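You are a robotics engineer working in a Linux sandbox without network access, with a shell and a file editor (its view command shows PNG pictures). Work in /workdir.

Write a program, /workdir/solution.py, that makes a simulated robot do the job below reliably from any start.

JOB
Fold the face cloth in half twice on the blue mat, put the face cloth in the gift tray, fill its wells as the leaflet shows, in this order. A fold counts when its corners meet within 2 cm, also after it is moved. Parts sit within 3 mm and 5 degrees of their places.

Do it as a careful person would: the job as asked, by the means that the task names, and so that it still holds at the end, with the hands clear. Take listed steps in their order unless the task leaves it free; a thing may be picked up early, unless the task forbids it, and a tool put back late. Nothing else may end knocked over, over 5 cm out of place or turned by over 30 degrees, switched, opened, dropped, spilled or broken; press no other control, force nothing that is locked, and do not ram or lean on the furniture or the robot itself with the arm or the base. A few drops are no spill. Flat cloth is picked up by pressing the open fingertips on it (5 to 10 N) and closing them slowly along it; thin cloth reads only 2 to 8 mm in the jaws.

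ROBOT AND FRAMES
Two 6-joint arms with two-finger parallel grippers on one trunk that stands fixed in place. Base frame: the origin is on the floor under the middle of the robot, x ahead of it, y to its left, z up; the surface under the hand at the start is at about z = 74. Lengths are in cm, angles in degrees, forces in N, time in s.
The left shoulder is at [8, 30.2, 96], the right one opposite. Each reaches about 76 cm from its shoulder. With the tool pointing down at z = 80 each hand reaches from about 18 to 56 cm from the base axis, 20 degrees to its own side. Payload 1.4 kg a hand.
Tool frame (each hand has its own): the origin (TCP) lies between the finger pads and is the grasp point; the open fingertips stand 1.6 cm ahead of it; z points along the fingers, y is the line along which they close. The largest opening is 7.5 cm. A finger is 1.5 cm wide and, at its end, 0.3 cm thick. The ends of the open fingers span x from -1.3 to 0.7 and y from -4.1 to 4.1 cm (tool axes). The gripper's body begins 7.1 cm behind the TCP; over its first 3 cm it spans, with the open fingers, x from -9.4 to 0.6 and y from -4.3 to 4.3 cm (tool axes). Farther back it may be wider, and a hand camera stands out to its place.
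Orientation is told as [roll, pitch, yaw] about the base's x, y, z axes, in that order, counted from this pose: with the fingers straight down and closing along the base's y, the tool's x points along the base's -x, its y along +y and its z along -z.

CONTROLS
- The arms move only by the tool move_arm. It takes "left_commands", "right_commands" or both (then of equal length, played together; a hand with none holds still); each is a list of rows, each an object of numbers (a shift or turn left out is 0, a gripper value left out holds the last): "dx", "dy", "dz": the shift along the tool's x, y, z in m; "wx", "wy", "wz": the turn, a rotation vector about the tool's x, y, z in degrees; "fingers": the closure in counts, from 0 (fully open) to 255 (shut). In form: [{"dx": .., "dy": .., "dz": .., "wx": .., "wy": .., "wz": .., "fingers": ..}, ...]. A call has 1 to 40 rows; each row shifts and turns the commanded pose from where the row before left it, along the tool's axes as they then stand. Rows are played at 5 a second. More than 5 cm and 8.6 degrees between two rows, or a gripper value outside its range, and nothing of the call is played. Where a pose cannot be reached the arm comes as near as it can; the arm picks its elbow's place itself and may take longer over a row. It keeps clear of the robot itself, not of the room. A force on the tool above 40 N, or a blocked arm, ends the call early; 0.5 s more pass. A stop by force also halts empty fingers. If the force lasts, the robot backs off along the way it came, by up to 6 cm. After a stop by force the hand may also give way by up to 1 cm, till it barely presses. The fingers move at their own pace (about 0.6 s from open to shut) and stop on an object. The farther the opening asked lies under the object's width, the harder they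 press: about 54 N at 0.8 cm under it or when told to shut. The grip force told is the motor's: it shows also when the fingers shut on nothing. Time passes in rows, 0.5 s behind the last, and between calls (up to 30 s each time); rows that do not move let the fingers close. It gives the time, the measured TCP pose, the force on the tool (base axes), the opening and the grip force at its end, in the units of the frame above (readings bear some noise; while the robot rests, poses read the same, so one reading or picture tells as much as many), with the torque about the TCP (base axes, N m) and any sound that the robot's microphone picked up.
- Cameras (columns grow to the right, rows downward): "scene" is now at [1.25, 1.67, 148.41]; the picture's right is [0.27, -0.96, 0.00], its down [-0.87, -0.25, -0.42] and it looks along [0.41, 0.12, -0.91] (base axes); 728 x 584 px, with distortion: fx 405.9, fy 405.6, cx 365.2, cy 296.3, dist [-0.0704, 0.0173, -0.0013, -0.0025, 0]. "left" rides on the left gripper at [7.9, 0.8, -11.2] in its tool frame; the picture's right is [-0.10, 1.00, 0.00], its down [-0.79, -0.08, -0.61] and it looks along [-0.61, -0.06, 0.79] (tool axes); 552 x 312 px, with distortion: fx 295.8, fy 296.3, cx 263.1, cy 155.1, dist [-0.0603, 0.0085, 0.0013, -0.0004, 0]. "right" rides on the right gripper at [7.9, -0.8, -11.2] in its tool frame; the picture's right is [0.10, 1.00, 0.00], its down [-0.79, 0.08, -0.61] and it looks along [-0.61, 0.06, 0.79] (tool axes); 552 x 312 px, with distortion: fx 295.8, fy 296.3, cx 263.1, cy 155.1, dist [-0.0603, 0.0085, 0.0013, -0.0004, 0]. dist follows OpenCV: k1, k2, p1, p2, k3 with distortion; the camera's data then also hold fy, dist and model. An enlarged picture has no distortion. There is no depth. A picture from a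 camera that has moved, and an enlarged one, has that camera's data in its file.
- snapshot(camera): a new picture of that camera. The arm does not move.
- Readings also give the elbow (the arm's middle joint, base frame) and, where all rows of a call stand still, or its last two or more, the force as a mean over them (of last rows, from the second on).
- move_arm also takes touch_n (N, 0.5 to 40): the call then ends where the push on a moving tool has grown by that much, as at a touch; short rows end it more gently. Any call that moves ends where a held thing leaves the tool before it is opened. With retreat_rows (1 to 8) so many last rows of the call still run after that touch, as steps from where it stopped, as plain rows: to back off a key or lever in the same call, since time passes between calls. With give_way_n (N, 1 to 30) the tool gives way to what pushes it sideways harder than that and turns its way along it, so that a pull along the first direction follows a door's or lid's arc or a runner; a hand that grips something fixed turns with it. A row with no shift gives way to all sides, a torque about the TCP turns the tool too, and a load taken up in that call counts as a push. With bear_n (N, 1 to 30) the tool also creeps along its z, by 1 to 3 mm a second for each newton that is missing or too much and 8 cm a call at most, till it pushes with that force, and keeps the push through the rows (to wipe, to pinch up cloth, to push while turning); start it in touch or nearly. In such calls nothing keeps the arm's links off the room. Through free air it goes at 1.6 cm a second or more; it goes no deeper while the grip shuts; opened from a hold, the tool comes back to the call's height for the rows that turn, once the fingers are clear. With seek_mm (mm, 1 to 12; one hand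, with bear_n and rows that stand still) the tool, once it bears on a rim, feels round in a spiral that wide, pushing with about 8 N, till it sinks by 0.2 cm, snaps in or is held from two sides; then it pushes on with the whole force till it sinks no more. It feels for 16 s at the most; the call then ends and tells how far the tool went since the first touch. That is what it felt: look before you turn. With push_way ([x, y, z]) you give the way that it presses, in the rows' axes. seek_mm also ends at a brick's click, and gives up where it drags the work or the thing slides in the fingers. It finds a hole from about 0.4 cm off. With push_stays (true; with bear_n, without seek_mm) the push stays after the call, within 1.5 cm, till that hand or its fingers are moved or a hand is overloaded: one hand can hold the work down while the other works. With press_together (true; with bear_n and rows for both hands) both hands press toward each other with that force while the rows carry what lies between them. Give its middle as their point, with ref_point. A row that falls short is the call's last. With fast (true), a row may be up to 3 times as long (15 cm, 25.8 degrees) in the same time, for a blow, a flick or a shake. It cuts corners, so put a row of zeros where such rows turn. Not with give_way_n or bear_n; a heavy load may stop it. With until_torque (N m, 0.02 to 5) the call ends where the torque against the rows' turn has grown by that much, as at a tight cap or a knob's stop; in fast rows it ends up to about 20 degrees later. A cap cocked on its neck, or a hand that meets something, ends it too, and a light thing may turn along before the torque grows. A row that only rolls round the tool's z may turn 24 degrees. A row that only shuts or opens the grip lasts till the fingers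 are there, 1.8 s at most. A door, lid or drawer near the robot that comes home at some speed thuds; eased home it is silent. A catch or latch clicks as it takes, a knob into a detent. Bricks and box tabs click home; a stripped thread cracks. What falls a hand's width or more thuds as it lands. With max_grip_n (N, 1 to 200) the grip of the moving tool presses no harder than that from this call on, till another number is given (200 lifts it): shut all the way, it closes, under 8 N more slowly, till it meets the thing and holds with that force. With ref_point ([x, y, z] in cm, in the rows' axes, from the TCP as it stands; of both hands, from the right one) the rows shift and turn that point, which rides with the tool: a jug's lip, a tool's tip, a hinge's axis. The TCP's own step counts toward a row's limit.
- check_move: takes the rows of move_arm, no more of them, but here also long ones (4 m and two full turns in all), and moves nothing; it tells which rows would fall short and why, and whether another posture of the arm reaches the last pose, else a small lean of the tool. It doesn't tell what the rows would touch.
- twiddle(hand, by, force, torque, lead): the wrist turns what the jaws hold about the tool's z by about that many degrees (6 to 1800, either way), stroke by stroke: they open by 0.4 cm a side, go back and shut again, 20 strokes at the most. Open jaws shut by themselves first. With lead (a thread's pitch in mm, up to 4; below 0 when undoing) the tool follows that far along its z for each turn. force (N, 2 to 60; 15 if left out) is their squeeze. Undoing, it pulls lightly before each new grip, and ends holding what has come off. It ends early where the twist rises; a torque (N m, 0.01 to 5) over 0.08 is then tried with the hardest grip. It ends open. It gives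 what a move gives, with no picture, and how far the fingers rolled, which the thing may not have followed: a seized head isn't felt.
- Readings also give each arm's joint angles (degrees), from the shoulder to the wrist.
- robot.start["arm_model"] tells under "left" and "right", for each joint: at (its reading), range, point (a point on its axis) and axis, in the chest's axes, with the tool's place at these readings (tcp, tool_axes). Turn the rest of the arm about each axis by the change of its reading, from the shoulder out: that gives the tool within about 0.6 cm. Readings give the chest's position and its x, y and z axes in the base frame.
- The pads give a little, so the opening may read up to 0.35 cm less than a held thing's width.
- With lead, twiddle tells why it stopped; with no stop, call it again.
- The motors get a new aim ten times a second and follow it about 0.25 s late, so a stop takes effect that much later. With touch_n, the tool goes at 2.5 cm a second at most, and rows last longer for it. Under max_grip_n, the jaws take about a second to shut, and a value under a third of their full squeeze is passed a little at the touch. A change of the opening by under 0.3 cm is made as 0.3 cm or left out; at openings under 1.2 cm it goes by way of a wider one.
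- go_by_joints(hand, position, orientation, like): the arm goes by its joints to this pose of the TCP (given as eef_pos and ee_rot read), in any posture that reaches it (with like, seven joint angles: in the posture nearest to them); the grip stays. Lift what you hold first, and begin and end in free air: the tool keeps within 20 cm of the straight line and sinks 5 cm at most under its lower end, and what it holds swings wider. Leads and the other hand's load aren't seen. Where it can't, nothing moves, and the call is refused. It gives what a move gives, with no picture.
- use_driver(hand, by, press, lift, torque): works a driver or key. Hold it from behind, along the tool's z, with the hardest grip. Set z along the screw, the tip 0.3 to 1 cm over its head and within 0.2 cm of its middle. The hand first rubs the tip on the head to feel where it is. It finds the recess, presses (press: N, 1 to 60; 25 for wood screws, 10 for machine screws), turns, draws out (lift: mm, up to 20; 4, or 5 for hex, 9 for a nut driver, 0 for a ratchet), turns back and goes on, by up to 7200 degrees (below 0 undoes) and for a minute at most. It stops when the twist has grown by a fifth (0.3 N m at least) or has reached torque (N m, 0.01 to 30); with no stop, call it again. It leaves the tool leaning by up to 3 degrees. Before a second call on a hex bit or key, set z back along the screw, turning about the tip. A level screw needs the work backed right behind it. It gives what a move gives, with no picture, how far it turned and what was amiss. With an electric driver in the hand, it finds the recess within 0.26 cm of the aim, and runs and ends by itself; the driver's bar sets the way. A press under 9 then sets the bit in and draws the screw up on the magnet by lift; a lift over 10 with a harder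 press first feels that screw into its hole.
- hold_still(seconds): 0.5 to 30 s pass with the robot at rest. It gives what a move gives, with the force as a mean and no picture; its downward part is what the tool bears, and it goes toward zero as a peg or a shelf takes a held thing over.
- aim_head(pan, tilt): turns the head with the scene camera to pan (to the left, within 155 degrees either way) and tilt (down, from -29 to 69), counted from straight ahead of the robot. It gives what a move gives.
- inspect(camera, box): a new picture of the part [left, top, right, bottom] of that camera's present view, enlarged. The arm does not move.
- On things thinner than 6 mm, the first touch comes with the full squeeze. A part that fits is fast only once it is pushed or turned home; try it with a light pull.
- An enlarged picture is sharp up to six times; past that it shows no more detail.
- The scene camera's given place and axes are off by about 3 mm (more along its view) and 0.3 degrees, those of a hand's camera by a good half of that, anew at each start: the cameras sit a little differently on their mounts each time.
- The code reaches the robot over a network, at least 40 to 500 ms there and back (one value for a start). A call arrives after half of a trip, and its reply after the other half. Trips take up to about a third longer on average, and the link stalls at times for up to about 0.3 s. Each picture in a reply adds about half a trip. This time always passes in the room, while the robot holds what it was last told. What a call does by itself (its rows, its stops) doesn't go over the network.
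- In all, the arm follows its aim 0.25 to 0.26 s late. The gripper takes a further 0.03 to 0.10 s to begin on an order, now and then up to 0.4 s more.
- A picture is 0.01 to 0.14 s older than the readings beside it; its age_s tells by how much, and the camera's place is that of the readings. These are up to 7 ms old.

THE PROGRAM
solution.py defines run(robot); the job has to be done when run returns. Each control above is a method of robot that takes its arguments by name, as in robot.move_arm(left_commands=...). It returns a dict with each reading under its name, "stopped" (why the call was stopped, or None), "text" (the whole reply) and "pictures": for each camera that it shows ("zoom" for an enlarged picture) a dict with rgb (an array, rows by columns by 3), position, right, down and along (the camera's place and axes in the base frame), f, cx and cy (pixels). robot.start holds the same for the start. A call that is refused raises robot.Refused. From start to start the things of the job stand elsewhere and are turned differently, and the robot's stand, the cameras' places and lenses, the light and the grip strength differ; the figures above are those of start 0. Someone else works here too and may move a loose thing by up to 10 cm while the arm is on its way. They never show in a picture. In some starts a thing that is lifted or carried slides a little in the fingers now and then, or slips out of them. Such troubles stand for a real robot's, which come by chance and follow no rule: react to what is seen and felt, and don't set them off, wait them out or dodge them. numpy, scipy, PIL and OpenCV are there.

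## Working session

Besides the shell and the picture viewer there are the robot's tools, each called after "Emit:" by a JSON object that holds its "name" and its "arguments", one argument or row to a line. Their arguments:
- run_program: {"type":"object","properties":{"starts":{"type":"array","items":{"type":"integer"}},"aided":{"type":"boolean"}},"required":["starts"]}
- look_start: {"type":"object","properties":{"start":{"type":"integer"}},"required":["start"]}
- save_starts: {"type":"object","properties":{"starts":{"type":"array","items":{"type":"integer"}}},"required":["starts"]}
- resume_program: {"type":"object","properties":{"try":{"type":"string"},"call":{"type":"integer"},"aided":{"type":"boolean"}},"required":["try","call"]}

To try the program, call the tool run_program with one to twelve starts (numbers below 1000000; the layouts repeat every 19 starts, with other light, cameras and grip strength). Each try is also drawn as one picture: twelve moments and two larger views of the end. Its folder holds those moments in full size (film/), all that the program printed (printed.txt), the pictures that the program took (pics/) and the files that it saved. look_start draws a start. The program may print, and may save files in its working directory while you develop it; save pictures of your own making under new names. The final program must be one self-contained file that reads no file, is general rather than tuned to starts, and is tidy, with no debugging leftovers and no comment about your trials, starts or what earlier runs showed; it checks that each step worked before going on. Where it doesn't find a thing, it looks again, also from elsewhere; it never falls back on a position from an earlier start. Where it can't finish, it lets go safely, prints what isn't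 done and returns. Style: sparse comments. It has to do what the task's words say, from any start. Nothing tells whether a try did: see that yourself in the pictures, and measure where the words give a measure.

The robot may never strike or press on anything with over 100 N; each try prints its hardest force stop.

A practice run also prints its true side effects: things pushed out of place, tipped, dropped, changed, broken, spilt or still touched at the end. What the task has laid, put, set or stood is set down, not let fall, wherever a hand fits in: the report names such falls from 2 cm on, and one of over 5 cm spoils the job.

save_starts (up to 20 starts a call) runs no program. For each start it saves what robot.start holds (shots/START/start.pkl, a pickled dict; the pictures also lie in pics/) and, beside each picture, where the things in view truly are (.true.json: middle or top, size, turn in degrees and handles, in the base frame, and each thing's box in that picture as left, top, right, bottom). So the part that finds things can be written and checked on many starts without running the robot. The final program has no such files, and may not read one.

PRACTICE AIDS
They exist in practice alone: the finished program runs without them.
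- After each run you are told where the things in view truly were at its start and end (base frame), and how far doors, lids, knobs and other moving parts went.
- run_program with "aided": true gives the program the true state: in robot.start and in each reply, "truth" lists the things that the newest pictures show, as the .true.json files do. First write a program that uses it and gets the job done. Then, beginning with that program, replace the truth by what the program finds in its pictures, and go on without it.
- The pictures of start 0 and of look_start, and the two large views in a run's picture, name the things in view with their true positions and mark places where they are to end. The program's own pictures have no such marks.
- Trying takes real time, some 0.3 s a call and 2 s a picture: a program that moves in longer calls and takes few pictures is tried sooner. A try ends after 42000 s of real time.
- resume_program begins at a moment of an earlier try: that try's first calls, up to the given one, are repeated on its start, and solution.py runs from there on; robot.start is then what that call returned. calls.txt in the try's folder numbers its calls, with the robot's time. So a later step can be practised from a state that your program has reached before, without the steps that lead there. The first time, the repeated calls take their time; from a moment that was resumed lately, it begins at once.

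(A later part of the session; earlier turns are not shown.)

```bash
cd /workdir; cat exp/log.py exp/glog.py exp/full.py; cat tools/full.sh tools/res.sh tools/mk.sh tools/ed.py tools/f2.py tools/lib.py; ls data runs exp tools
```

```text
import pickle, time, traceback
np.set_printoptions(precision=1, suppress=True, linewidth=200)
TRAYS = {0: [43.5, -9.1], 1: [34.8, -13.6], 2: [33.3, 1.6], 3: [38.1, -16.0], 4: [35.0, -18.1], 5: [38.8, -7.8], 6: [37.2, -21.2], 7: [36.2, -16.1], 8: [38.7, -21.5], 9: [35.4, -2.5], 10: [47.1, -3.0], 11: [32.5, -17.3], 12: [42.7, 0.9], 13: [35.2, -19.8], 14: [35.6, -18.7], 15: [36.8, -6.4], 16: [33.3, -14.8], 17: [33.2, -5.3], 18: [35.6, -12.1]}
ARM_MODEL = {'left': {'at': [-7.2, 15.17, 0.0, 92.04, 72.65, 90.25, -7.48], 'range': [[-148.0, 173.0], [-88.0, 118.0], [0.0, 0.0], [2.0, 175.0], [-88.0, 88.0], [2.0, 178.0], [-118.0, 118.0]], 'point': [[6.0, 30.0, -4.09], [7.98, 30.25, 0.0], [7.98, 30.25, 0.0], [14.84, 31.11, 25.48], [39.82, 34.27, 23.96], [43.76, 34.77, 16.57], [39.85, 34.29, 13.03]], 'axis': [[0.0, 0.0, -1.0], [-0.1253, 0.9921, 0.0], [0.0, 0.0, 0.0], [-0.1253, 0.9921, 0.0], [-0.1253, 0.9921, 0.0], [0.9921, 0.1253, 0.0025], [-0.0019, -0.0046, 1.0]], 'slides': [False, False, False, False, False, False, False], 'tcp': [35.47, 34.37, -0.08], 'tool_axes': [[-1.0, 0.0049, -0.0019], [0.0049, 1.0, 0.0046], [0.0019, 0.0046, -1.0]]}, 'right': {'at': [49.86, 28.6, 0.0, 73.27, 77.72, 89.64, 49.62], 'range': [[-148.0, 173.0], [-88.0, 118.0], [0.0, 0.0], [2.0, 175.0], [-88.0, 88.0], [2.0, 178.0], [-118.0, 118.0]], 'point': [[6.0, -30.0, -4.09], [7.29, -28.47, 0.0], [7.29, -28.47, 0.0], [15.43, -18.81, 23.18], [31.68, 0.46, 24.01], [34.27, 3.52, 16.64], [31.72, 0.54, 13.08]], 'axis': [[0.0, 0.0, 1.0], [-0.7645, 0.6446, 0.0], [0.0, 0.0, 0.0], [-0.7645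, 0.6446, 0.0], [-0.7645, 0.6446, 0.0], [-0.6446, -0.7645, -0.0072], [-0.0001, 0.0096, -1.0]], 'slides': [False, False, False, False, False, False, False], 'tcp': [27.32, 0.64, -0.01], 'tool_axes': [[-1.0, -0.0042, 0.0001], [-0.0042, 0.9999, 0.0096], [-0.0001, 0.0096, -1.0]]}}
T0, STATE, LOG = time.time(), {'time': 0, 'truth': {}}, []


def log(*a):
    with open('log.txt', 'a') as f:
        print('%4.0f/%4.0f' % (STATE['time'], time.time() - T0), *a, file=f)


def remember(reply):
    STATE['time'], STATE['reply'] = reply.get('time', STATE['time']), reply
    for t in reply.get('truth', []):
        if 'centre' in t:
            STATE['truth'][t['name']] = dict(t, time=STATE['time'])


def cloth():
    t = STATE['truth'].get('face cloth')
    return '' if not t else str(t['own_corners']).replace(', ', ',') + ' o%.2f t%.1f' % (t['lies_open'], t['top_z']) + ' (old)' * (t['time'] < STATE['time'] - 1)


def mismatch():
    t = STATE['truth'].get('face cloth')
    if not t:
        return ''
    c = np.array(t['own_corners'])[:, :2]
    return ' '.join('%d%d:%.1f' % (i, j, dist(c[i], c[j])) for i, j in ((0, 3), (1, 2), (0, 1), (2, 3), (0, 2), (1, 3)) if dist(c[i], c[j]) < 12)


_note, _play = Body.note, Body.play


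def note(self, reply):
    remember(reply)
    return _note(self, reply)


def play(self, rows, may_stop=False, **options):
    try:
        return _play(self, rows, may_stop, **options)
    finally:
        r = STATE['reply']
        log('  ', '%dr' % max(map(len, rows.values())), *(k for k in options if k != 'push_way'), r['stopped'] or '',
            *('%s%s e%s Fz%.0f o%.2f' % (h.name[0], h.p, (10 * (h.p - h.aim[0])).round().astype(int), r[h.name + '_force'][2], h.opening) for h in rows),
            cloth() if STATE.get('cloth') else '')
        if r['stopped'] or any('out of reach' in k for k in r):
            log('TEXT', r['text'].replace('\n', ' | ')[:900])


Body.note, Body.play = note, play


def traced(cls, *names):
    for name in names:
        def wrapper(self, *a, _f=getattr(cls, name), _n=name, **k):
            log('>', _n)
            out = _f(self, *a, **k)
            if out is not None:
                log('<', _n, str(out).replace('\n', '')[:200])
            return out
        setattr(cls, name, wrapper)


def layout(robot):
    remember(robot.start)
    robot.start.setdefault('arm_model', ARM_MODEL)
    t = STATE['truth'].get('gift tray')
    return min(TRAYS, key=lambda n: dist(TRAYS[n], t['centre'][:2])) if t else -1


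def rel(ahead):
    c = np.array(STATE['truth']['face cloth']['own_corners'])[:, :2]
    M = np.array([way(ahead), way(ahead + 90)])[:, :2]
    pairs = [(i, j) for i in range(4) for j in range(i) if dist(c[i], c[j]) < 12]
    return ' '.join('%d-%d(%.1f %.1f)' % (i, j, *(M @ (c[i] - c[j]))) for i, j in pairs if i + j != 2 and i + j != 4) + ' max %.1f' % max([dist(c[i], c[j]) for i, j in pairs] or [99])

NAMES = dict(tin='balm tin', fizzer='bath fizzer', bottle='bath oil bottle', brush='nail brush', soap='lilac soap')
TRUE_WELL = {k: v.mean(0) for k, v in Tray.WELLS.items()}


def true_good(name):
    t, tr = STATE['truth'].get(NAMES[name]), STATE['truth'].get('gift tray')
    if not t:
        return ''
    c = np.array(t['centre'], float)
    loc = (c - tr['centre']) @ turn(UP, tr['yaw'] + 90)
    off = loc[:2] - TRUE_WELL[name]
    return '%s t%s y%s' % (c, t['tilt'], t['yaw']) + (' WELL%s' % (10 * off).round().astype(int)) * int(abs(off).max() < 3) + ' (old)' * (t['time'] < STATE['time'] - 1)


def note_good(self, what, hand, view, seen, before):
    if what == 'seat':
        seat = self.worker.seated(seen.good)
        log('    seat', seen.good.name, 'in %.2f free %.2f d%s t%.0f' % (seen.score, before.score, (10 * (before.p - seat.p)).round().astype(int), tilt_of(before.R)), true_good(seen.good.name))
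        hand = self.worker.left
    else:
        log('   ', what, 'd%s r%s s%.2f' % ((10 * (seen.p - before.p) @ (hand.R if what == 'feel' else np.eye(3))).round().astype(int),
            (to_rotvec(seen.R @ before.R.T) @ hand.R).round().astype(int), seen.score), true_good(seen.good.name))
    im, g = view.rgb.copy(), seen.good
    eye = (view.pos - seen.p) @ seen.R
    a, b = (((eye - g.points) * n).sum(-1) > 0 for n in (g.one, g.other))
    for q in view.project(g.points[np.where(g.smooth, a ^ b, a | b)] @ seen.R.T + seen.p):
        cv2.circle(im, tuple(np.round(q * 8).astype(int)), 8, (255, 0, 0), -1, cv2.LINE_AA, 3)
    STATE['n'] = STATE.get('n', 0) + 1
    if what != 'well':
        cv2.imwrite('g%03d_%s_%s.png' % (STATE['n'], what, g.name), im[..., ::-1])
        pickle.dump(dict(view=view.__dict__, p=hand.p, R=hand.R, o=hand.opening, mat=self.worker.mat, name=g.name, before=(before.p, before.R),
                         seen=(seen.p, seen.R), truth=STATE['truth'], tray=self.worker.tray.pose), open('g%03d_%s.pkl' % (STATE['n'], what), 'wb'))


Packer.note = note_good
_plan = Planner.plan


def plan(self, found):
    STATE['good'] = found.good.name
    out = _plan(self, found)
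    log('PLAN', found.good.name, found.p, 'tilt %.0f s%.2f' % (tilt_of(found.R), found.score), true_good(found.good.name), '->', out[0].name, 'yaw %.0f lean %d w%.1f fit %.1f' % (out[1].yaw, out[1].lean, out[1].width, self.best[1]), out[2])
    return out


Planner.plan = plan
_print = print


def print(*a, **k):
    if not k:
        log('PRINT', *a)
    _print(*a, **k)

_cloth = cloth
cloth = lambda: true_good(STATE['good']) if STATE.get('good') else _cloth()
_pc = place_camera


def place_camera(*a):
    out = _pc(*a)
    log('    tray', out and 'x%s sd%s' % (out[0], (10 * np.sqrt(np.diag(out[1]))).round(1)))
    return out

traced(Folder, 'pinch', 'tug', 'laid_corners', 'quad', 'corner_leads', 'unmoved', 'plan_spread', 'back_off')
traced(Worker, 'tray_moved')
traced(Packer, 'try_well', 'back_off')
_fw = fit_wooden


def fit_wooden(view, thing, reaches, hidden=None):
    out = _fw(view, thing, reaches, hidden)
    if reaches[0] == 10:
        log('    wood', type(thing).__name__, thing.pose, '%.2f' % out)
    return out


def dump(w, f):
    pickle.dump({'%.1f' % STATE['time']: ([h.fault.tolist() for h in w.hands], f.ahead, f.side)}, open('state.pkl', 'ab'))


def after(cls, name, then):
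    def wrapper(self, *a, _f=getattr(cls, name), **k):
        STATE['good'] = a[0].name if name == 'pack' else STATE.get('good')
        out = _f(self, *a, **k)
        then(self, *a)
        return out
    setattr(cls, name, wrapper)


def cloth_step(name):
    def then(f):
        f.worker.snap()
        dump(f.worker, f)
        if 'face cloth' in STATE['truth']:
            log('==', name, cloth(), f.side, rel(f.ahead))
    after(Folder, name, then)


for _n in ('fold_once', 'fold_twice', 'to_tray'):
    cloth_step(_n)
after(Packer, 'pack', lambda k, g: log('==', g.name, true_good(g.name)))
after(Worker, 'get_ready', lambda w: (log('== ready', *[(len(h.looks), h.fault[:6]) for h in w.hands], *['%s %.2f' % (n, f.score) for n, f in w.found.items()]), STATE.update(cloth=1)))
_run = run


def run(robot):
    log('layout', layout(robot))
    try:
        _run(robot)
    except Exception as e:
        log(traceback.format_exc())
        print(repr(e))
    robot.aim_head(pan=0, tilt=58)
    t = STATE['truth'].get('gift tray')
    if t:
        w = Body(robot)
        w.zoom(w.snap(), np.array(t['centre']) + grid((-17, 17), (-17, 17), [0]))
        log('== end', *[n + ' ' + true_good(n).split('WELL')[-1] for n in NAMES], _cloth(), rel(0))
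#!/bin/bash
# whole program + logging -> solution.py
cd /workdir; cat src/*.py exp/log.py exp/glog.py exp/full.py "$@" > solution.py; python3 -m py_compile solution.py && wc -l solution.py; python3 -m pyflakes solution.py 2>/dev/null | head
#!/bin/bash
# res.sh TRY DUMPINDEX 'dict(...)' exp
cd /workdir; python3 - "$@" <<'Q' > exp/_r.py
import sys,pickle
a=sys.argv;f=open('runs/%s/state.pkl'%a[1],'rb')
for _ in range(int(a[2])+1): d=list(pickle.load(f).values())[0]
print('\nSAVED=',repr(([[round(x,4) for x in f] for f in d[0]],float(d[1]),int(d[2]))));print('VAR=',a[3]);print(open(a[4]).read())
Q
tools/mk.sh exp/glog.py exp/_r.py
#!/bin/bash
# usage: mk.sh exp-file : all sources + logging + that experiment -> solution.py
cd /workdir; cat src/[a-y]_*.py exp/log.py "$@" > solution.py; python3 -m py_compile solution.py && wc -l solution.py
def sub(f,a,b):
    f='/workdir/'+f;s=open(f).read(); assert s.count(a)==1,(f,a[:60],s.count(a)); open(f,'w').write(s.replace(a,b))
def between(f,a,b,new):
    """replace from a up to (not including) b; b None = end"""
    f='/workdir/'+f;s=open(f).read(); assert s.count(a)==1,(f,a,s.count(a)); i=s.index(a);j=s.index(b,i+1) if b else len(s); open(f,'w').write(s[:i]+new+s[j:])
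"""second fold in the frame of the stationary bottom corner: a ahead, o outward (overshoot +)"""
import sys,re,ast,numpy as np
C=lambda l:(lambda m:np.array(ast.literal_eval(m.group(0))) if m else None)(re.search(r'\[\[[-\d.,\[\]]+\]\]',l))
for run in sys.argv[1:]:
    L=open(f'/workdir/runs/{run}/log.txt').read().split('\n')
    i=[k for k,l in enumerate(L) if '== fold_once' in l][0];j=[k for k,l in enumerate(L) if '== fold_twice' in l][0]
    side=int(re.search(r't7\d\.\d (-?1) ',L[i]).group(1));order=[1,2,3,0] if side>0 else [0,3,2,1]
    c=C(L[i])[order];e=(c[0]-c[3])[:2];e/=np.linalg.norm(e);M=np.array([np.array([-e[1],e[0]])*side,e]);o=c[0,:2]
    f=lambda p:'%5.1f%6.1f'%tuple(M@(np.array(p[:2])-o))+(' %3.1f'%(p[2]-74) if len(p)>2 else '')
    print(run,side)
    for l in L[i:j+1]:
        c=C(l);hs=' '.join('%s(%s) F%s o%s'%(m[0],f([float(x) for x in m[1].split()]),m[2],m[3]) for m in re.findall(r'([lr])\[([-\d. ]+)\] e\[[^\]]*\] Fz(-?\d+) o([\d.]+)',l))
        if '< quad' in l: print('  quad',*['(%s)'%f([float(x) for x in p.split()]) for p in re.findall(r'\[([-\d. ]+)\]',l)])
        elif c is not None and (not hs or 'bear' in l or 'o0.' in hs or 'o4.' in hs): print(' ',re.match(r'\s*(\S+ ?\w*)',l[10:]).group(1)[:8].ljust(8),' |'.join(f(p) for p in c[order]),hs)
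import json,pickle,glob,os,sys
from PIL import Image
def load(*fs):
    g=sys._getframe(1).f_globals
    for f in fs: exec(compile(open('/workdir/src/'+f+'.py').read(),f,'exec'),g)
def pic(path):
    import numpy as np
    d=json.load(open(path.replace('.png','.json'))); d['rgb']=np.array(Image.open(path).convert('RGB')); return d
def sheet(ims,cols,path='/workdir/pics/a.png',w=None):
    import numpy as np
    ims=[Image.fromarray(np.asarray(i)) if not isinstance(i,Image.Image) else i for i in ims]
    if w: ims=[i.resize((w,int(i.height*w/i.width)),Image.LANCZOS) for i in ims]
    W=max(i.width for i in ims);rows=[ims[k:k+cols] for k in range(0,len(ims),cols)]
    H=[max(i.height for i in r) for r in rows]
    S=Image.new('RGB',(W*min(cols,len(ims)),sum(H)))
    for j,r in enumerate(rows):
        for k,i in enumerate(r): S.paste(i,(W*k,sum(H[:j])))
    S.save(path)
def asview(d,V):
    v=V.__new__(V); v.__dict__.update(d); return v
def timed_pics(r):
    """[(time, path)] of the pictures that a run took"""
    calls=[x.split() for x in open(f'/workdir/runs/{r}/calls.txt') if x[0].isdigit()]
    ts=[float(x[1]) for x in calls if x[3] in('inspect','snapshot')]
    fs=[f for f in sorted(glob.glob(f'/workdir/runs/{r}/pics/*.png'),key=lambda f:int(os.path.basename(f).split('_')[0])) if not os.path.basename(f).startswith('000')]
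    return list(zip(ts,fs))
data:
cal21.pkl
cal27.pkl
cal29.pkl
cal31.pkl
cal37.pkl
cal45.pkl
calfit.pkl
found0.pkl
found1.pkl
found10.pkl
found11.pkl
found12.pkl
found13.pkl
found14.pkl
found15.pkl
found16.pkl
found17.pkl
found18.pkl
found2.pkl
found3.pkl
found4.pkl
found5.pkl
found6.pkl
found7.pkl
found8.pkl
found9.pkl
r022
r023
r025
r026_57
r026_58
r026_59
r026_60
r026_61
r026_62
steps1.pkl
steps3.pkl
survey0.pkl
survey1.pkl
survey10.pkl
survey11.pkl
survey12.pkl
survey13.pkl
survey14.pkl
survey15.pkl
survey16.pkl
survey17.pkl
survey18.pkl
survey2.pkl
survey3.pkl
survey4.pkl
survey5.pkl
survey6.pkl
survey7.pkl
survey8.pkl
survey9.pkl

exp:
_r.py
common.py
e1.py
e10.py
e2.py
e3.py
e4.py
e5.py
e6.py
e7.py
e8.py
e9.py
full.py
glog.py
log.py
r1.py
r2.py
r3.py
survey.py

runs:
002_start1
003_start0
004_start0
005_start0
006_start8
007_start8
008_start8
009_start8
010_start8
011_start0
011_start1
011_start2
011_start3
011_start4
011_start5
011_start6
011_start7
011_start8
011_start9
012_start10
012_start11
012_start12
012_start13
012_start14
012_start15
012_start16
012_start17
012_start18
013_start21
013_start27
013_start29
013_start31
013_start37
013_start45
014_start0
014_start1
014_start12
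014_start13
014_start4
014_start8
015_start0
015_start1
015_start12
015_start13
015_start4
015_start8
016_start0
016_start1
016_start12
016_start13
016_start4
016_start8
017_start0
018_start0
019_start0
019_start1
019_start12
019_start13
019_start3
019_start7
020_start1
021_start1
022_start1
023_start1
024_start1
024_start3
025_start1
026_start57
026_start58
026_start59
026_start60
026_start61
026_start62

tools:
build.sh
cl.py
ed.py
f2.py
fake.py
full.sh
g.py
lib.py
mk.sh
plan.py
res.sh
sh.py
t1.py
t10.py
t11.py
t12.py
t13.py
t14.py
t15.py
t16.py
t17.py
t18.py
t19.py
t2.py
t20.py
t21.py
t22.py
t23.py
t24.py
t25.py
t26.py
t27.py
t28.py
t29.py
t3.py
t30.py
t31.py
t32.py
t33.py
t34.py
t35.py
t36.py
t37.py
t38.py
t4.py
t5.py
t6.py
t7.py
t8.py
t9.py
zp.py
```

```bash
cd /workdir; python3 tools/f2.py 026_start57 026_start58 026_start59 026_start60 026_start61 026_start62; grep -h '== to_tray\|== end' runs/026*/log.txt | cut -c1-330
```

```text
026_start57 1
  == fold_   0.0   0.0 0.4 |  0.9   1.0 1.8 | -1.4 -26.3 1.6 | -0.0 -27.6 0.3 
  quad (  0.7   0.9) ( 13.9   0.1) ( 13.0 -27.3) ( -1.0 -27.0)
  7r bear_   0.0   0.0 0.4 |  0.9   1.0 1.8 | -1.4 -26.3 1.6 | -0.0 -27.6 0.3 l(  4.0 -25.5 2.7) F2 o5.18
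  7r bear_   0.0   0.0 0.4 |  0.9   1.0 1.8 | -1.4 -26.3 1.5 | -0.1 -27.5 0.3 l(  4.0 -25.6 1.5) F9 o5.18
  10r bear  -0.0  -0.3 0.4 |  0.8   0.8 1.8 | -0.2 -25.9 1.8 |  1.7 -26.2 0.6 l(  4.0 -23.6 1.7) F11 o0.84
  1r        -0.0  -0.2 0.4 |  0.8   0.8 1.8 | -0.1 -25.9 2.6 |  1.7 -25.4 0.6 l(  4.0 -23.4 2.8) F-2 o0.74
  18r       -0.1  -0.2 0.4 |  0.7   0.8 1.6 |  0.2  -4.9 6.0 |  2.2  -6.1 3.4 l(  5.1  -3.7 5.6) F0 o0.71
  1r        -0.1  -0.2 0.4 |  0.7   0.8 1.6 | -0.1  -5.2 5.7 |  2.0  -6.5 3.0 l(  4.8  -4.1 5.4) F-0 o0.71
  1r        -0.0  -0.2 0.4 |  0.6   0.9 1.5 | -0.2  -4.6 4.8 |  2.0  -6.4 2.5 l(  4.8  -3.9 4.6) F2 o0.71
  1r        -0.1  -0.2 0.4 |  0.6   0.9 1.5 | -0.1  -0.1 5.6 |  1.3  -5.7 3.7 l(  4.7  -4.0 4.6) F2 o4.31
  6r        -0.0  -0.2 0.3 |  0.5   0.9 0.8 | -0.1   2.2 1.6 |  1.3   1.5 2.1 l(  4.9  -1.0 12.0) F0 o4.31
  22r       -0.0  -0.2 0.3 |  0.5   0.9 0.8 | -0.1   2.2 1.6 |  1.3   1.5 2.1 l(-29.7 -52.8 25.0) F-2 o4.31
  == fold_  -0.0  -0.2 0.3 |  0.5   0.9 0.8 | -0.1   2.2 1.6 |  1.3   1.5 2.1 
026_start58 1
  == fold_   0.0   0.0 0.4 |  1.0   0.6 1.8 | -0.9 -26.8 1.5 |  0.0 -27.7 0.3 
  quad (  0.6   0.6) ( 14.0  -0.2) ( 13.5 -27.7) ( -0.2 -27.4)
  7r bear_   0.0   0.0 0.4 |  1.0   0.6 1.8 | -0.9 -26.8 1.5 |  0.0 -27.7 0.3 l(  4.5 -25.9 2.7) F1 o5.18
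  7r bear_   0.0   0.0 0.4 |  1.0   0.6 1.8 | -0.8 -26.7 1.5 |  0.0 -27.7 0.3 l(  4.5 -25.9 1.9) F11 o5.17
  10r bear  -0.0  -0.1 0.4 |  1.0   0.6 1.8 |  0.4 -25.9 2.4 |  2.1 -26.0 0.6 l(  4.5 -23.6 2.1) F12 o0.82
  1r        -0.0  -0.1 0.4 |  1.0   0.6 1.8 |  0.3 -25.6 3.1 |  2.2 -25.7 1.4 l(  4.6 -23.5 3.1) F-2 o0.72
  18r       -0.0  -0.1 0.4 |  0.8   0.6 1.6 |  0.3  -4.9 5.4 |  2.5  -6.1 5.2 l(  5.2  -4.1 5.5) F-0 o0.71
  1r        -0.0  -0.1 0.4 |  0.8   0.6 1.6 | -0.0  -4.9 5.2 |  2.3  -6.3 5.2 l(  5.0  -4.5 5.4) F0 o0.71
  1r        -0.0  -0.1 0.4 |  0.8   0.6 1.6 | -0.3  -4.8 4.9 |  2.0  -6.4 5.2 l(  4.9  -4.7 5.3) F-1 o0.71
  1r         0.2  -0.3 0.4 |  0.9   0.3 1.5 | -0.3  -4.6 4.4 |  2.1  -6.7 4.4 l(  4.8  -4.5 4.7) F1 o0.71
  1r         0.1  -0.3 0.4 |  0.8   0.3 1.4 | -0.1   0.3 4.2 |  0.6  -0.8 4.5 l(  4.8  -4.4 4.6) F0 o4.31
  6r         0.1  -0.3 0.3 |  0.7   0.4 0.9 | -0.1   1.3 1.6 |  0.5   0.3 2.2 l(  4.9  -1.5 12.0) F-0 o4.31
  24r        0.1  -0.3 0.3 |  0.7   0.4 0.9 | -0.1   1.3 1.6 |  0.5   0.3 2.2 l(-30.9 -57.8 24.7) F-2 o4.31
  == fold_   0.1  -0.3 0.3 |  0.7   0.4 0.9 | -0.1   1.3 1.6 |  0.5   0.3 2.2 
026_start59 -1
  == fold_   0.0   0.0 0.3 |  0.9   0.6 1.4 | -0.4 -26.7 1.9 |  0.0 -27.3 0.4 
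  quad ( -0.1 -27.2) ( 13.7 -27.5) ( 13.7   0.4) (  0.4   0.9)
  7r bear_   0.0   0.0 0.3 |  0.9   0.6 1.4 | -0.4 -26.7 1.9 |  0.0 -27.3 0.4 l(  4.7 -25.8 2.5) F1 o5.18
  7r bear_   0.0   0.0 0.3 |  0.9   0.6 1.4 | -0.4 -26.7 1.8 |  0.0 -27.3 0.4 l(  4.7 -25.7 1.4) F12 o5.16
  10r bear  -0.0  -0.2 0.3 |  0.8   0.3 1.4 | -0.4 -25.8 3.4 |  1.1 -26.5 0.3 l(  4.2 -23.5 1.6) F10 o0.72
  1r        -0.0  -0.2 0.3 |  0.8   0.3 1.4 | -0.0 -25.5 3.8 |  1.8 -26.3 1.3 l(  4.4 -23.2 2.6) F-0 o0.70
  18r       -0.0  -0.2 0.3 |  0.8   0.3 1.4 |  1.1  -1.3 6.1 |  2.3  -6.7 5.4 l(  5.4  -3.7 5.6) F1 o0.67
  1r        -0.0  -0.2 0.3 |  0.7   0.3 1.4 |  0.8  -1.6 5.8 |  1.9  -7.1 5.3 l(  4.9  -4.1 5.4) F-0 o0.67
  1r        -0.0  -0.2 0.3 |  0.7   0.3 1.2 |  0.9  -1.1 4.8 |  1.8  -6.9 4.4 l(  4.9  -3.8 4.4) F1 o0.67
  1r        -0.0  -0.2 0.3 |  0.6   0.3 0.9 |  0.9   0.0 3.1 |  0.2  -2.2 4.2 l(  4.9  -3.8 4.4) F1 o4.27
  6r        -0.0  -0.2 0.3 |  0.6   0.3 0.8 |  0.6   0.4 1.6 |  0.1  -1.3 2.4 l(  4.9  -0.9 11.9) F-2 o4.27
  14r       -0.0  -0.2 0.3 |  0.6   0.3 0.8 |  0.6   0.4 1.6 |  0.1  -1.3 2.4 l(-23.9  20.8 25.3) F-1 o4.27
  == fold_  -0.0  -0.2 0.3 |  0.6   0.3 0.8 |  0.6   0.4 1.6 |  0.1  -1.3 2.4 
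026_start60 1
  == fold_   0.0   0.0 0.4 |  0.6   1.5 1.7 | -1.5 -26.0 1.5 |  0.0 -27.6 0.3 
  quad (  0.3   1.2) ( 13.6   0.3) ( 13.1 -27.4) ( -1.0 -27.6)
  7r bear_   0.0   0.0 0.4 |  0.6   1.5 1.7 | -1.5 -26.0 1.5 |  0.0 -27.6 0.3 l(  3.9 -25.9 2.6) F1 o5.21
  7r bear_   0.0   0.0 0.4 |  0.6   1.5 1.7 | -1.4 -26.0 1.5 |  0.0 -27.6 0.3 l(  3.8 -26.0 1.4) F13 o5.19
  10r bear  -0.2  -0.4 0.4 |  0.3   1.0 1.6 | -0.3 -24.8 3.2 |  1.7 -25.1 0.4 l(  4.3 -23.7 1.6) F12 o0.76
  1r        -0.2  -0.4 0.4 |  0.3   1.0 1.6 | -0.9 -24.2 4.3 |  1.2 -24.7 1.3 l(  4.0 -23.6 2.6) F-2 o0.75
  18r       -0.2  -0.4 0.4 |  0.2   1.0 1.4 | -0.5  -1.5 6.0 |  1.1  -5.1 4.0 l(  4.0  -3.8 5.2) F-0 o0.73
  1r        -0.2  -0.4 0.4 |  0.2   1.0 1.5 | -0.2  -1.6 6.0 |  1.2  -5.5 4.0 l(  4.1  -4.1 5.4) F-1 o0.73
  1r        -0.2  -0.4 0.4 |  0.2   1.0 1.4 | -0.1  -1.3 5.3 |  1.3  -5.3 3.4 l(  4.1  -3.8 4.7) F0 o0.73
  1r        -0.2  -0.4 0.4 |  0.2   1.0 1.4 | -0.1  -0.3 4.5 |  1.3  -3.0 5.2 l(  4.2  -3.8 4.6) F0 o4.33
  6r        -0.2  -0.4 0.3 |  0.2   1.0 0.8 | -0.7   0.6 1.4 |  0.8  -0.5 2.9 l(  4.2  -0.8 11.8) F-1 o4.33
  26r       -0.2  -0.4 0.3 |  0.2   1.0 0.8 | -0.7   0.6 1.4 |  0.8  -0.5 2.9 l(-33.1 -61.7 24.4) F-2 o4.33
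  == fold_  -0.2  -0.4 0.3 |  0.2   1.0 0.8 | -0.7   0.6 1.4 |  0.8  -0.5 2.9 
026_start61 1
  == fold_   0.0   0.0 0.4 |  1.2   1.0 1.8 | -1.0 -26.3 1.5 |  0.0 -27.3 0.3 
  quad (  0.1   1.3) ( 13.4   0.5) ( 13.1 -27.1) ( -0.6 -26.9)
  7r bear_   0.0   0.0 0.4 |  1.2   1.0 1.8 | -1.0 -26.3 1.5 |  0.0 -27.3 0.3 l(  3.6 -25.4 2.6) F1 o5.14
  7r bear_   0.0   0.0 0.4 |  1.2   1.0 1.8 | -0.9 -26.2 1.5 |  0.1 -27.3 0.3 l(  3.7 -25.4 1.4) F16 o5.14
  10r bear   0.0  -0.2 0.4 |  1.2   0.8 1.8 |  0.7 -25.8 1.8 |  2.4 -25.9 0.8 l(  3.9 -23.2 1.6) F10 o0.73
  1r         0.0  -0.2 0.4 |  1.2   0.8 1.8 |  0.6 -25.6 2.8 |  2.2 -25.4 1.0 l(  3.9 -23.1 2.9) F-2 o0.73
  18r        0.0  -0.2 0.4 |  1.0   0.8 1.6 | -0.1  -4.9 5.9 |  1.8  -6.2 3.3 l(  4.0  -3.6 5.5) F-1 o0.70
  1r         0.0  -0.2 0.4 |  1.1   0.8 1.7 |  0.1  -5.0 5.9 |  2.0  -6.5 3.6 l(  4.1  -3.8 5.4) F1 o0.70
  1r         0.0  -0.2 0.4 |  1.0   0.8 1.6 | -0.0  -4.5 4.8 |  2.0  -6.3 2.6 l(  4.0  -3.6 4.6) F2 o0.70
  1r         0.0  -0.2 0.4 |  1.0   0.9 1.5 | -0.2  -1.0 5.8 |  0.8  -4.9 3.4 l(  4.0  -3.5 4.5) F2 o4.30
  6r         0.0  -0.2 0.4 |  0.8   0.8 0.8 | -0.2   2.4 1.5 |  0.7  -4.8 3.4 l(  4.1  -0.7 11.9) F-0 o4.30
  27r        0.0  -0.2 0.4 |  0.8   0.8 0.8 | -0.2   2.4 1.5 |  0.7  -4.8 3.4 l(-25.5 -67.4 24.5) F1 o4.30
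  == fold_   0.0  -0.2 0.4 |  0.8   0.8 0.8 | -0.2   2.4 1.5 |  0.7  -4.8 3.4 
026_start62 1
  == fold_   0.0   0.0 0.4 |  0.5   0.6 1.7 | -1.1 -26.7 1.5 | -0.0 -27.5 0.3 
  quad (  0.6   0.8) ( 14.0   0.4) ( 13.0 -27.2) ( -0.8 -26.6)
  7r bear_   0.0   0.0 0.4 |  0.5   0.6 1.7 | -1.1 -26.7 1.5 | -0.0 -27.5 0.3 l(  3.9 -25.2 2.5) F1 o5.17
  7r bear_   0.0   0.0 0.4 |  0.5   0.6 1.7 | -1.0 -26.6 1.5 | -0.0 -27.5 0.3 l(  3.9 -25.1 1.4) F10 o5.17
  10r bear  -0.0  -0.2 0.4 |  0.5   0.4 1.7 |  0.3 -25.4 2.9 |  1.5 -26.0 0.4 l(  4.0 -23.0 1.5) F13 o0.89
  1r        -0.0  -0.2 0.4 |  0.5   0.4 1.7 | -0.2 -25.0 3.7 |  1.6 -25.4 1.1 l(  4.0 -22.9 2.6) F-1 o0.76
  18r       -0.0  -0.2 0.4 |  0.4   0.5 1.6 |  0.6  -4.0 6.7 |  2.8  -6.5 5.1 l(  5.3  -3.8 5.2) F0 o0.73
  1r        -0.0  -0.2 0.4 |  0.4   0.5 1.7 |  0.3  -4.4 6.7 |  2.4  -6.7 5.2 l(  4.9  -4.0 5.3) F-1 o0.73
  1r        -0.0  -0.2 0.4 |  0.4   0.5 1.6 |  0.2  -4.1 6.0 |  2.4  -6.6 4.5 l(  4.9  -3.8 4.6) F0 o0.73
  1r        -0.0  -0.2 0.4 |  0.3   0.5 1.5 |  0.1  -1.4 5.6 |  0.9  -5.5 4.4 l(  4.8  -3.8 4.5) F-0 o4.33
  6r        -0.0  -0.2 0.3 |  0.2   0.5 0.9 |  0.1   1.2 1.7 |  0.9  -0.1 2.2 l(  4.9  -1.0 11.9) F-1 o4.33
  24r       -0.0  -0.2 0.3 |  0.2   0.5 0.9 |  0.1   1.2 1.7 |  0.9  -0.1 2.2 l(-36.7 -51.1 24.4) F-1 o4.33
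  == fold_  -0.0  -0.2 0.3 |  0.2   0.5 0.9 |  0.1   1.2 1.7 |  0.9  -0.1 2.2 
 221/1380 == to_tray [[31.6,-16.7,76.2],[31.2,-14.3,74.8],[31.3,-15.7,75.0],[31.0,-17.3,75.6]] o0.26 t78.7 1 1-0(0.2 -2.4) 2-1(0.0 1.4) 3-0(0.6 0.5) 3-2(0.4 1.6) max 3.0
 558/2569 == end tin [ 1 -2] fizzer [ 0 -2] bottle [ 2 -1] brush [-1  0] soap [ 1 -2] [[31.6,-16.7,76.2],[31.2,-14.3,74.8],[31.3,-15.7,75.0],[31.0,-17.3,75.6]] o0.26 t78.7 1-0(-0.4 2.4) 2-1(0.1 -1.4) 3-0(-0.6 -0.6) 3-2(-0.3 -1.6) max 3.0
 236/1505 == to_tray [[21.8,-19.6,76.5],[22.4,-19.9,74.8],[23.1,-20.8,75.4],[22.0,-20.9,76.2]] o0.26 t77.6 1 1-0(-0.6 0.3) 2-1(-0.6 0.9) 3-0(-0.1 1.3) 3-2(1.1 0.0) max 1.8
 598/2888 == end tin [-1  0] fizzer [ 0 -1] bottle [-1  1] brush [1 1] soap [1 2] [[21.9,-19.6,76.5],[22.6,-20.0,74.8],[23.2,-20.9,75.4],[22.1,-20.9,76.2]] o0.26 t77.6 1-0(0.7 -0.4) 2-1(0.6 -0.9) 3-0(0.2 -1.3) 3-2(-1.1 -0.0) max 1.8
 343/2003 == to_tray [[29.8,0.7,74.8],[28.3,1.1,76.8],[30.3,0.7,75.9],[30.6,0.6,75.3]] o0.27 t77.9 -1 1-0(-0.5 -1.5) 2-1(0.6 2.0) 3-0(0.2 0.8) 3-2(0.1 0.3) max 2.4
1575/7121 == end tin [-1  0] fizzer [1 2] bottle [-2  0] brush [-1 -1] soap [ 0 -1] [[29.9,0.7,74.8],[28.4,1.1,76.8],[30.4,0.6,75.9],[30.7,0.6,75.3]] o0.27 t77.9 1-0(-1.5 0.4) 2-1(2.0 -0.5) 3-0(0.8 -0.1) 3-2(0.3 0.0) max 2.4
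 234/1490 == to_tray [[25.0,-18.1,77.1],[24.3,-17.5,74.8],[24.4,-19.2,75.0],[23.5,-18.7,75.7]] o0.27 t77.8 1 1-0(0.8 -0.4) 2-1(-0.5 1.6) 3-0(1.3 1.0) 3-2(1.0 -0.3) max 1.7
 622/2866 == end tin [0 3] fizzer [-2  2] bottle [-1  0] brush [0 2] soap [-1  2] [[25.0,-18.1,77.1],[24.3,-17.5,74.8],[24.4,-19.2,75.0],[23.5,-18.7,75.7]] o0.27 t77.8 1-0(-0.7 0.6) 2-1(0.1 -1.7) 3-0(-1.5 -0.6) 3-2(-0.9 0.5) max 1.7
 244/1474 == to_tray [[22.9,-26.6,76.0],[23.1,-24.0,74.8],[23.6,-25.7,74.8],[22.6,-27.4,75.0]] o0.27 t77.4 1 1-0(-0.5 -2.5) 2-1(-0.3 1.8) 3-0(0.4 0.8) 3-2(1.2 1.6) max 3.4
 695/2859 == end tin [ 1 -1] fizzer [0 1] bottle [1 1] brush [37.5 22.6 75.7] t0 y160.0 soap [27.6 53.6 77.2] t0 y-163.0 [[23.2,-26.6,76.0],[23.4,-24.0,74.8],[23.9,-25.7,74.8],[22.9,-27.4,75.0]] o0.28 t77.4 1-0(0.2 2.6) 2-1(0.5 -1.7) 3-0(-0.3 -0.8) 3-2(-1.0 -1.7) max 3.4
 294/1728 == to_tray [[26.3,-0.2,76.6],[26.6,1.1,74.8],[25.6,0.7,75.4],[25.0,0.8,76.1]] o0.27 t77.6 1 1-0(1.3 -0.2) 2-1(-0.5 1.0) 3-0(0.9 1.4) 3-2(0.1 0.6) max 1.6
 644/2946 == end tin [1 0] fizzer [-2  1] bottle [-1  1] brush [0 0] soap [1 0] [[26.3,-0.2,76.6],[26.7,1.1,74.8],[25.7,0.7,75.4],[25.1,0.8,76.1]] o0.27 t77.6 1-0(0.4 1.3) 2-1(-1.0 -0.4) 3-0(-1.2 1.0) 3-2(-0.6 0.1) max 1.6
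```

```bash
cd /workdir; cat tools/zp.py; python3 tools/zp.py 026_start57 026_start58 026_start59 026_start60 026_start61 026_start62
```

```text
"""zooms of the quad taken in to_tray (after fold 2), with the true corners"""
import sys,re,ast;sys.path.insert(0,'/workdir/tools')
from lib import *
load('a_geom')
ims=[]
for r in sys.argv[1:]:
    L=open(f'runs/{r}/log.txt').read().split('\n');l=[l for l in L if '== fold_twice' in l][0];t=float(l[:4]);c=np.array(ast.literal_eval(re.search(r'\[\[[-\d.,\[\]]+\]\]',l).group(0)))
    p=pic([f for s,f in timed_pics(r) if s>t-.6 and 'zoom' in f][3]);v=View(p);im=v.rgb.copy()
    for q,col in zip(v.project(c),((255,0,0),(0,160,0),(0,0,255),(0,0,0))): cv2.circle(im,tuple(q.round().astype(int)),3,col,-1)
    ims.append(im)
sheet(ims,3,w=520)
```

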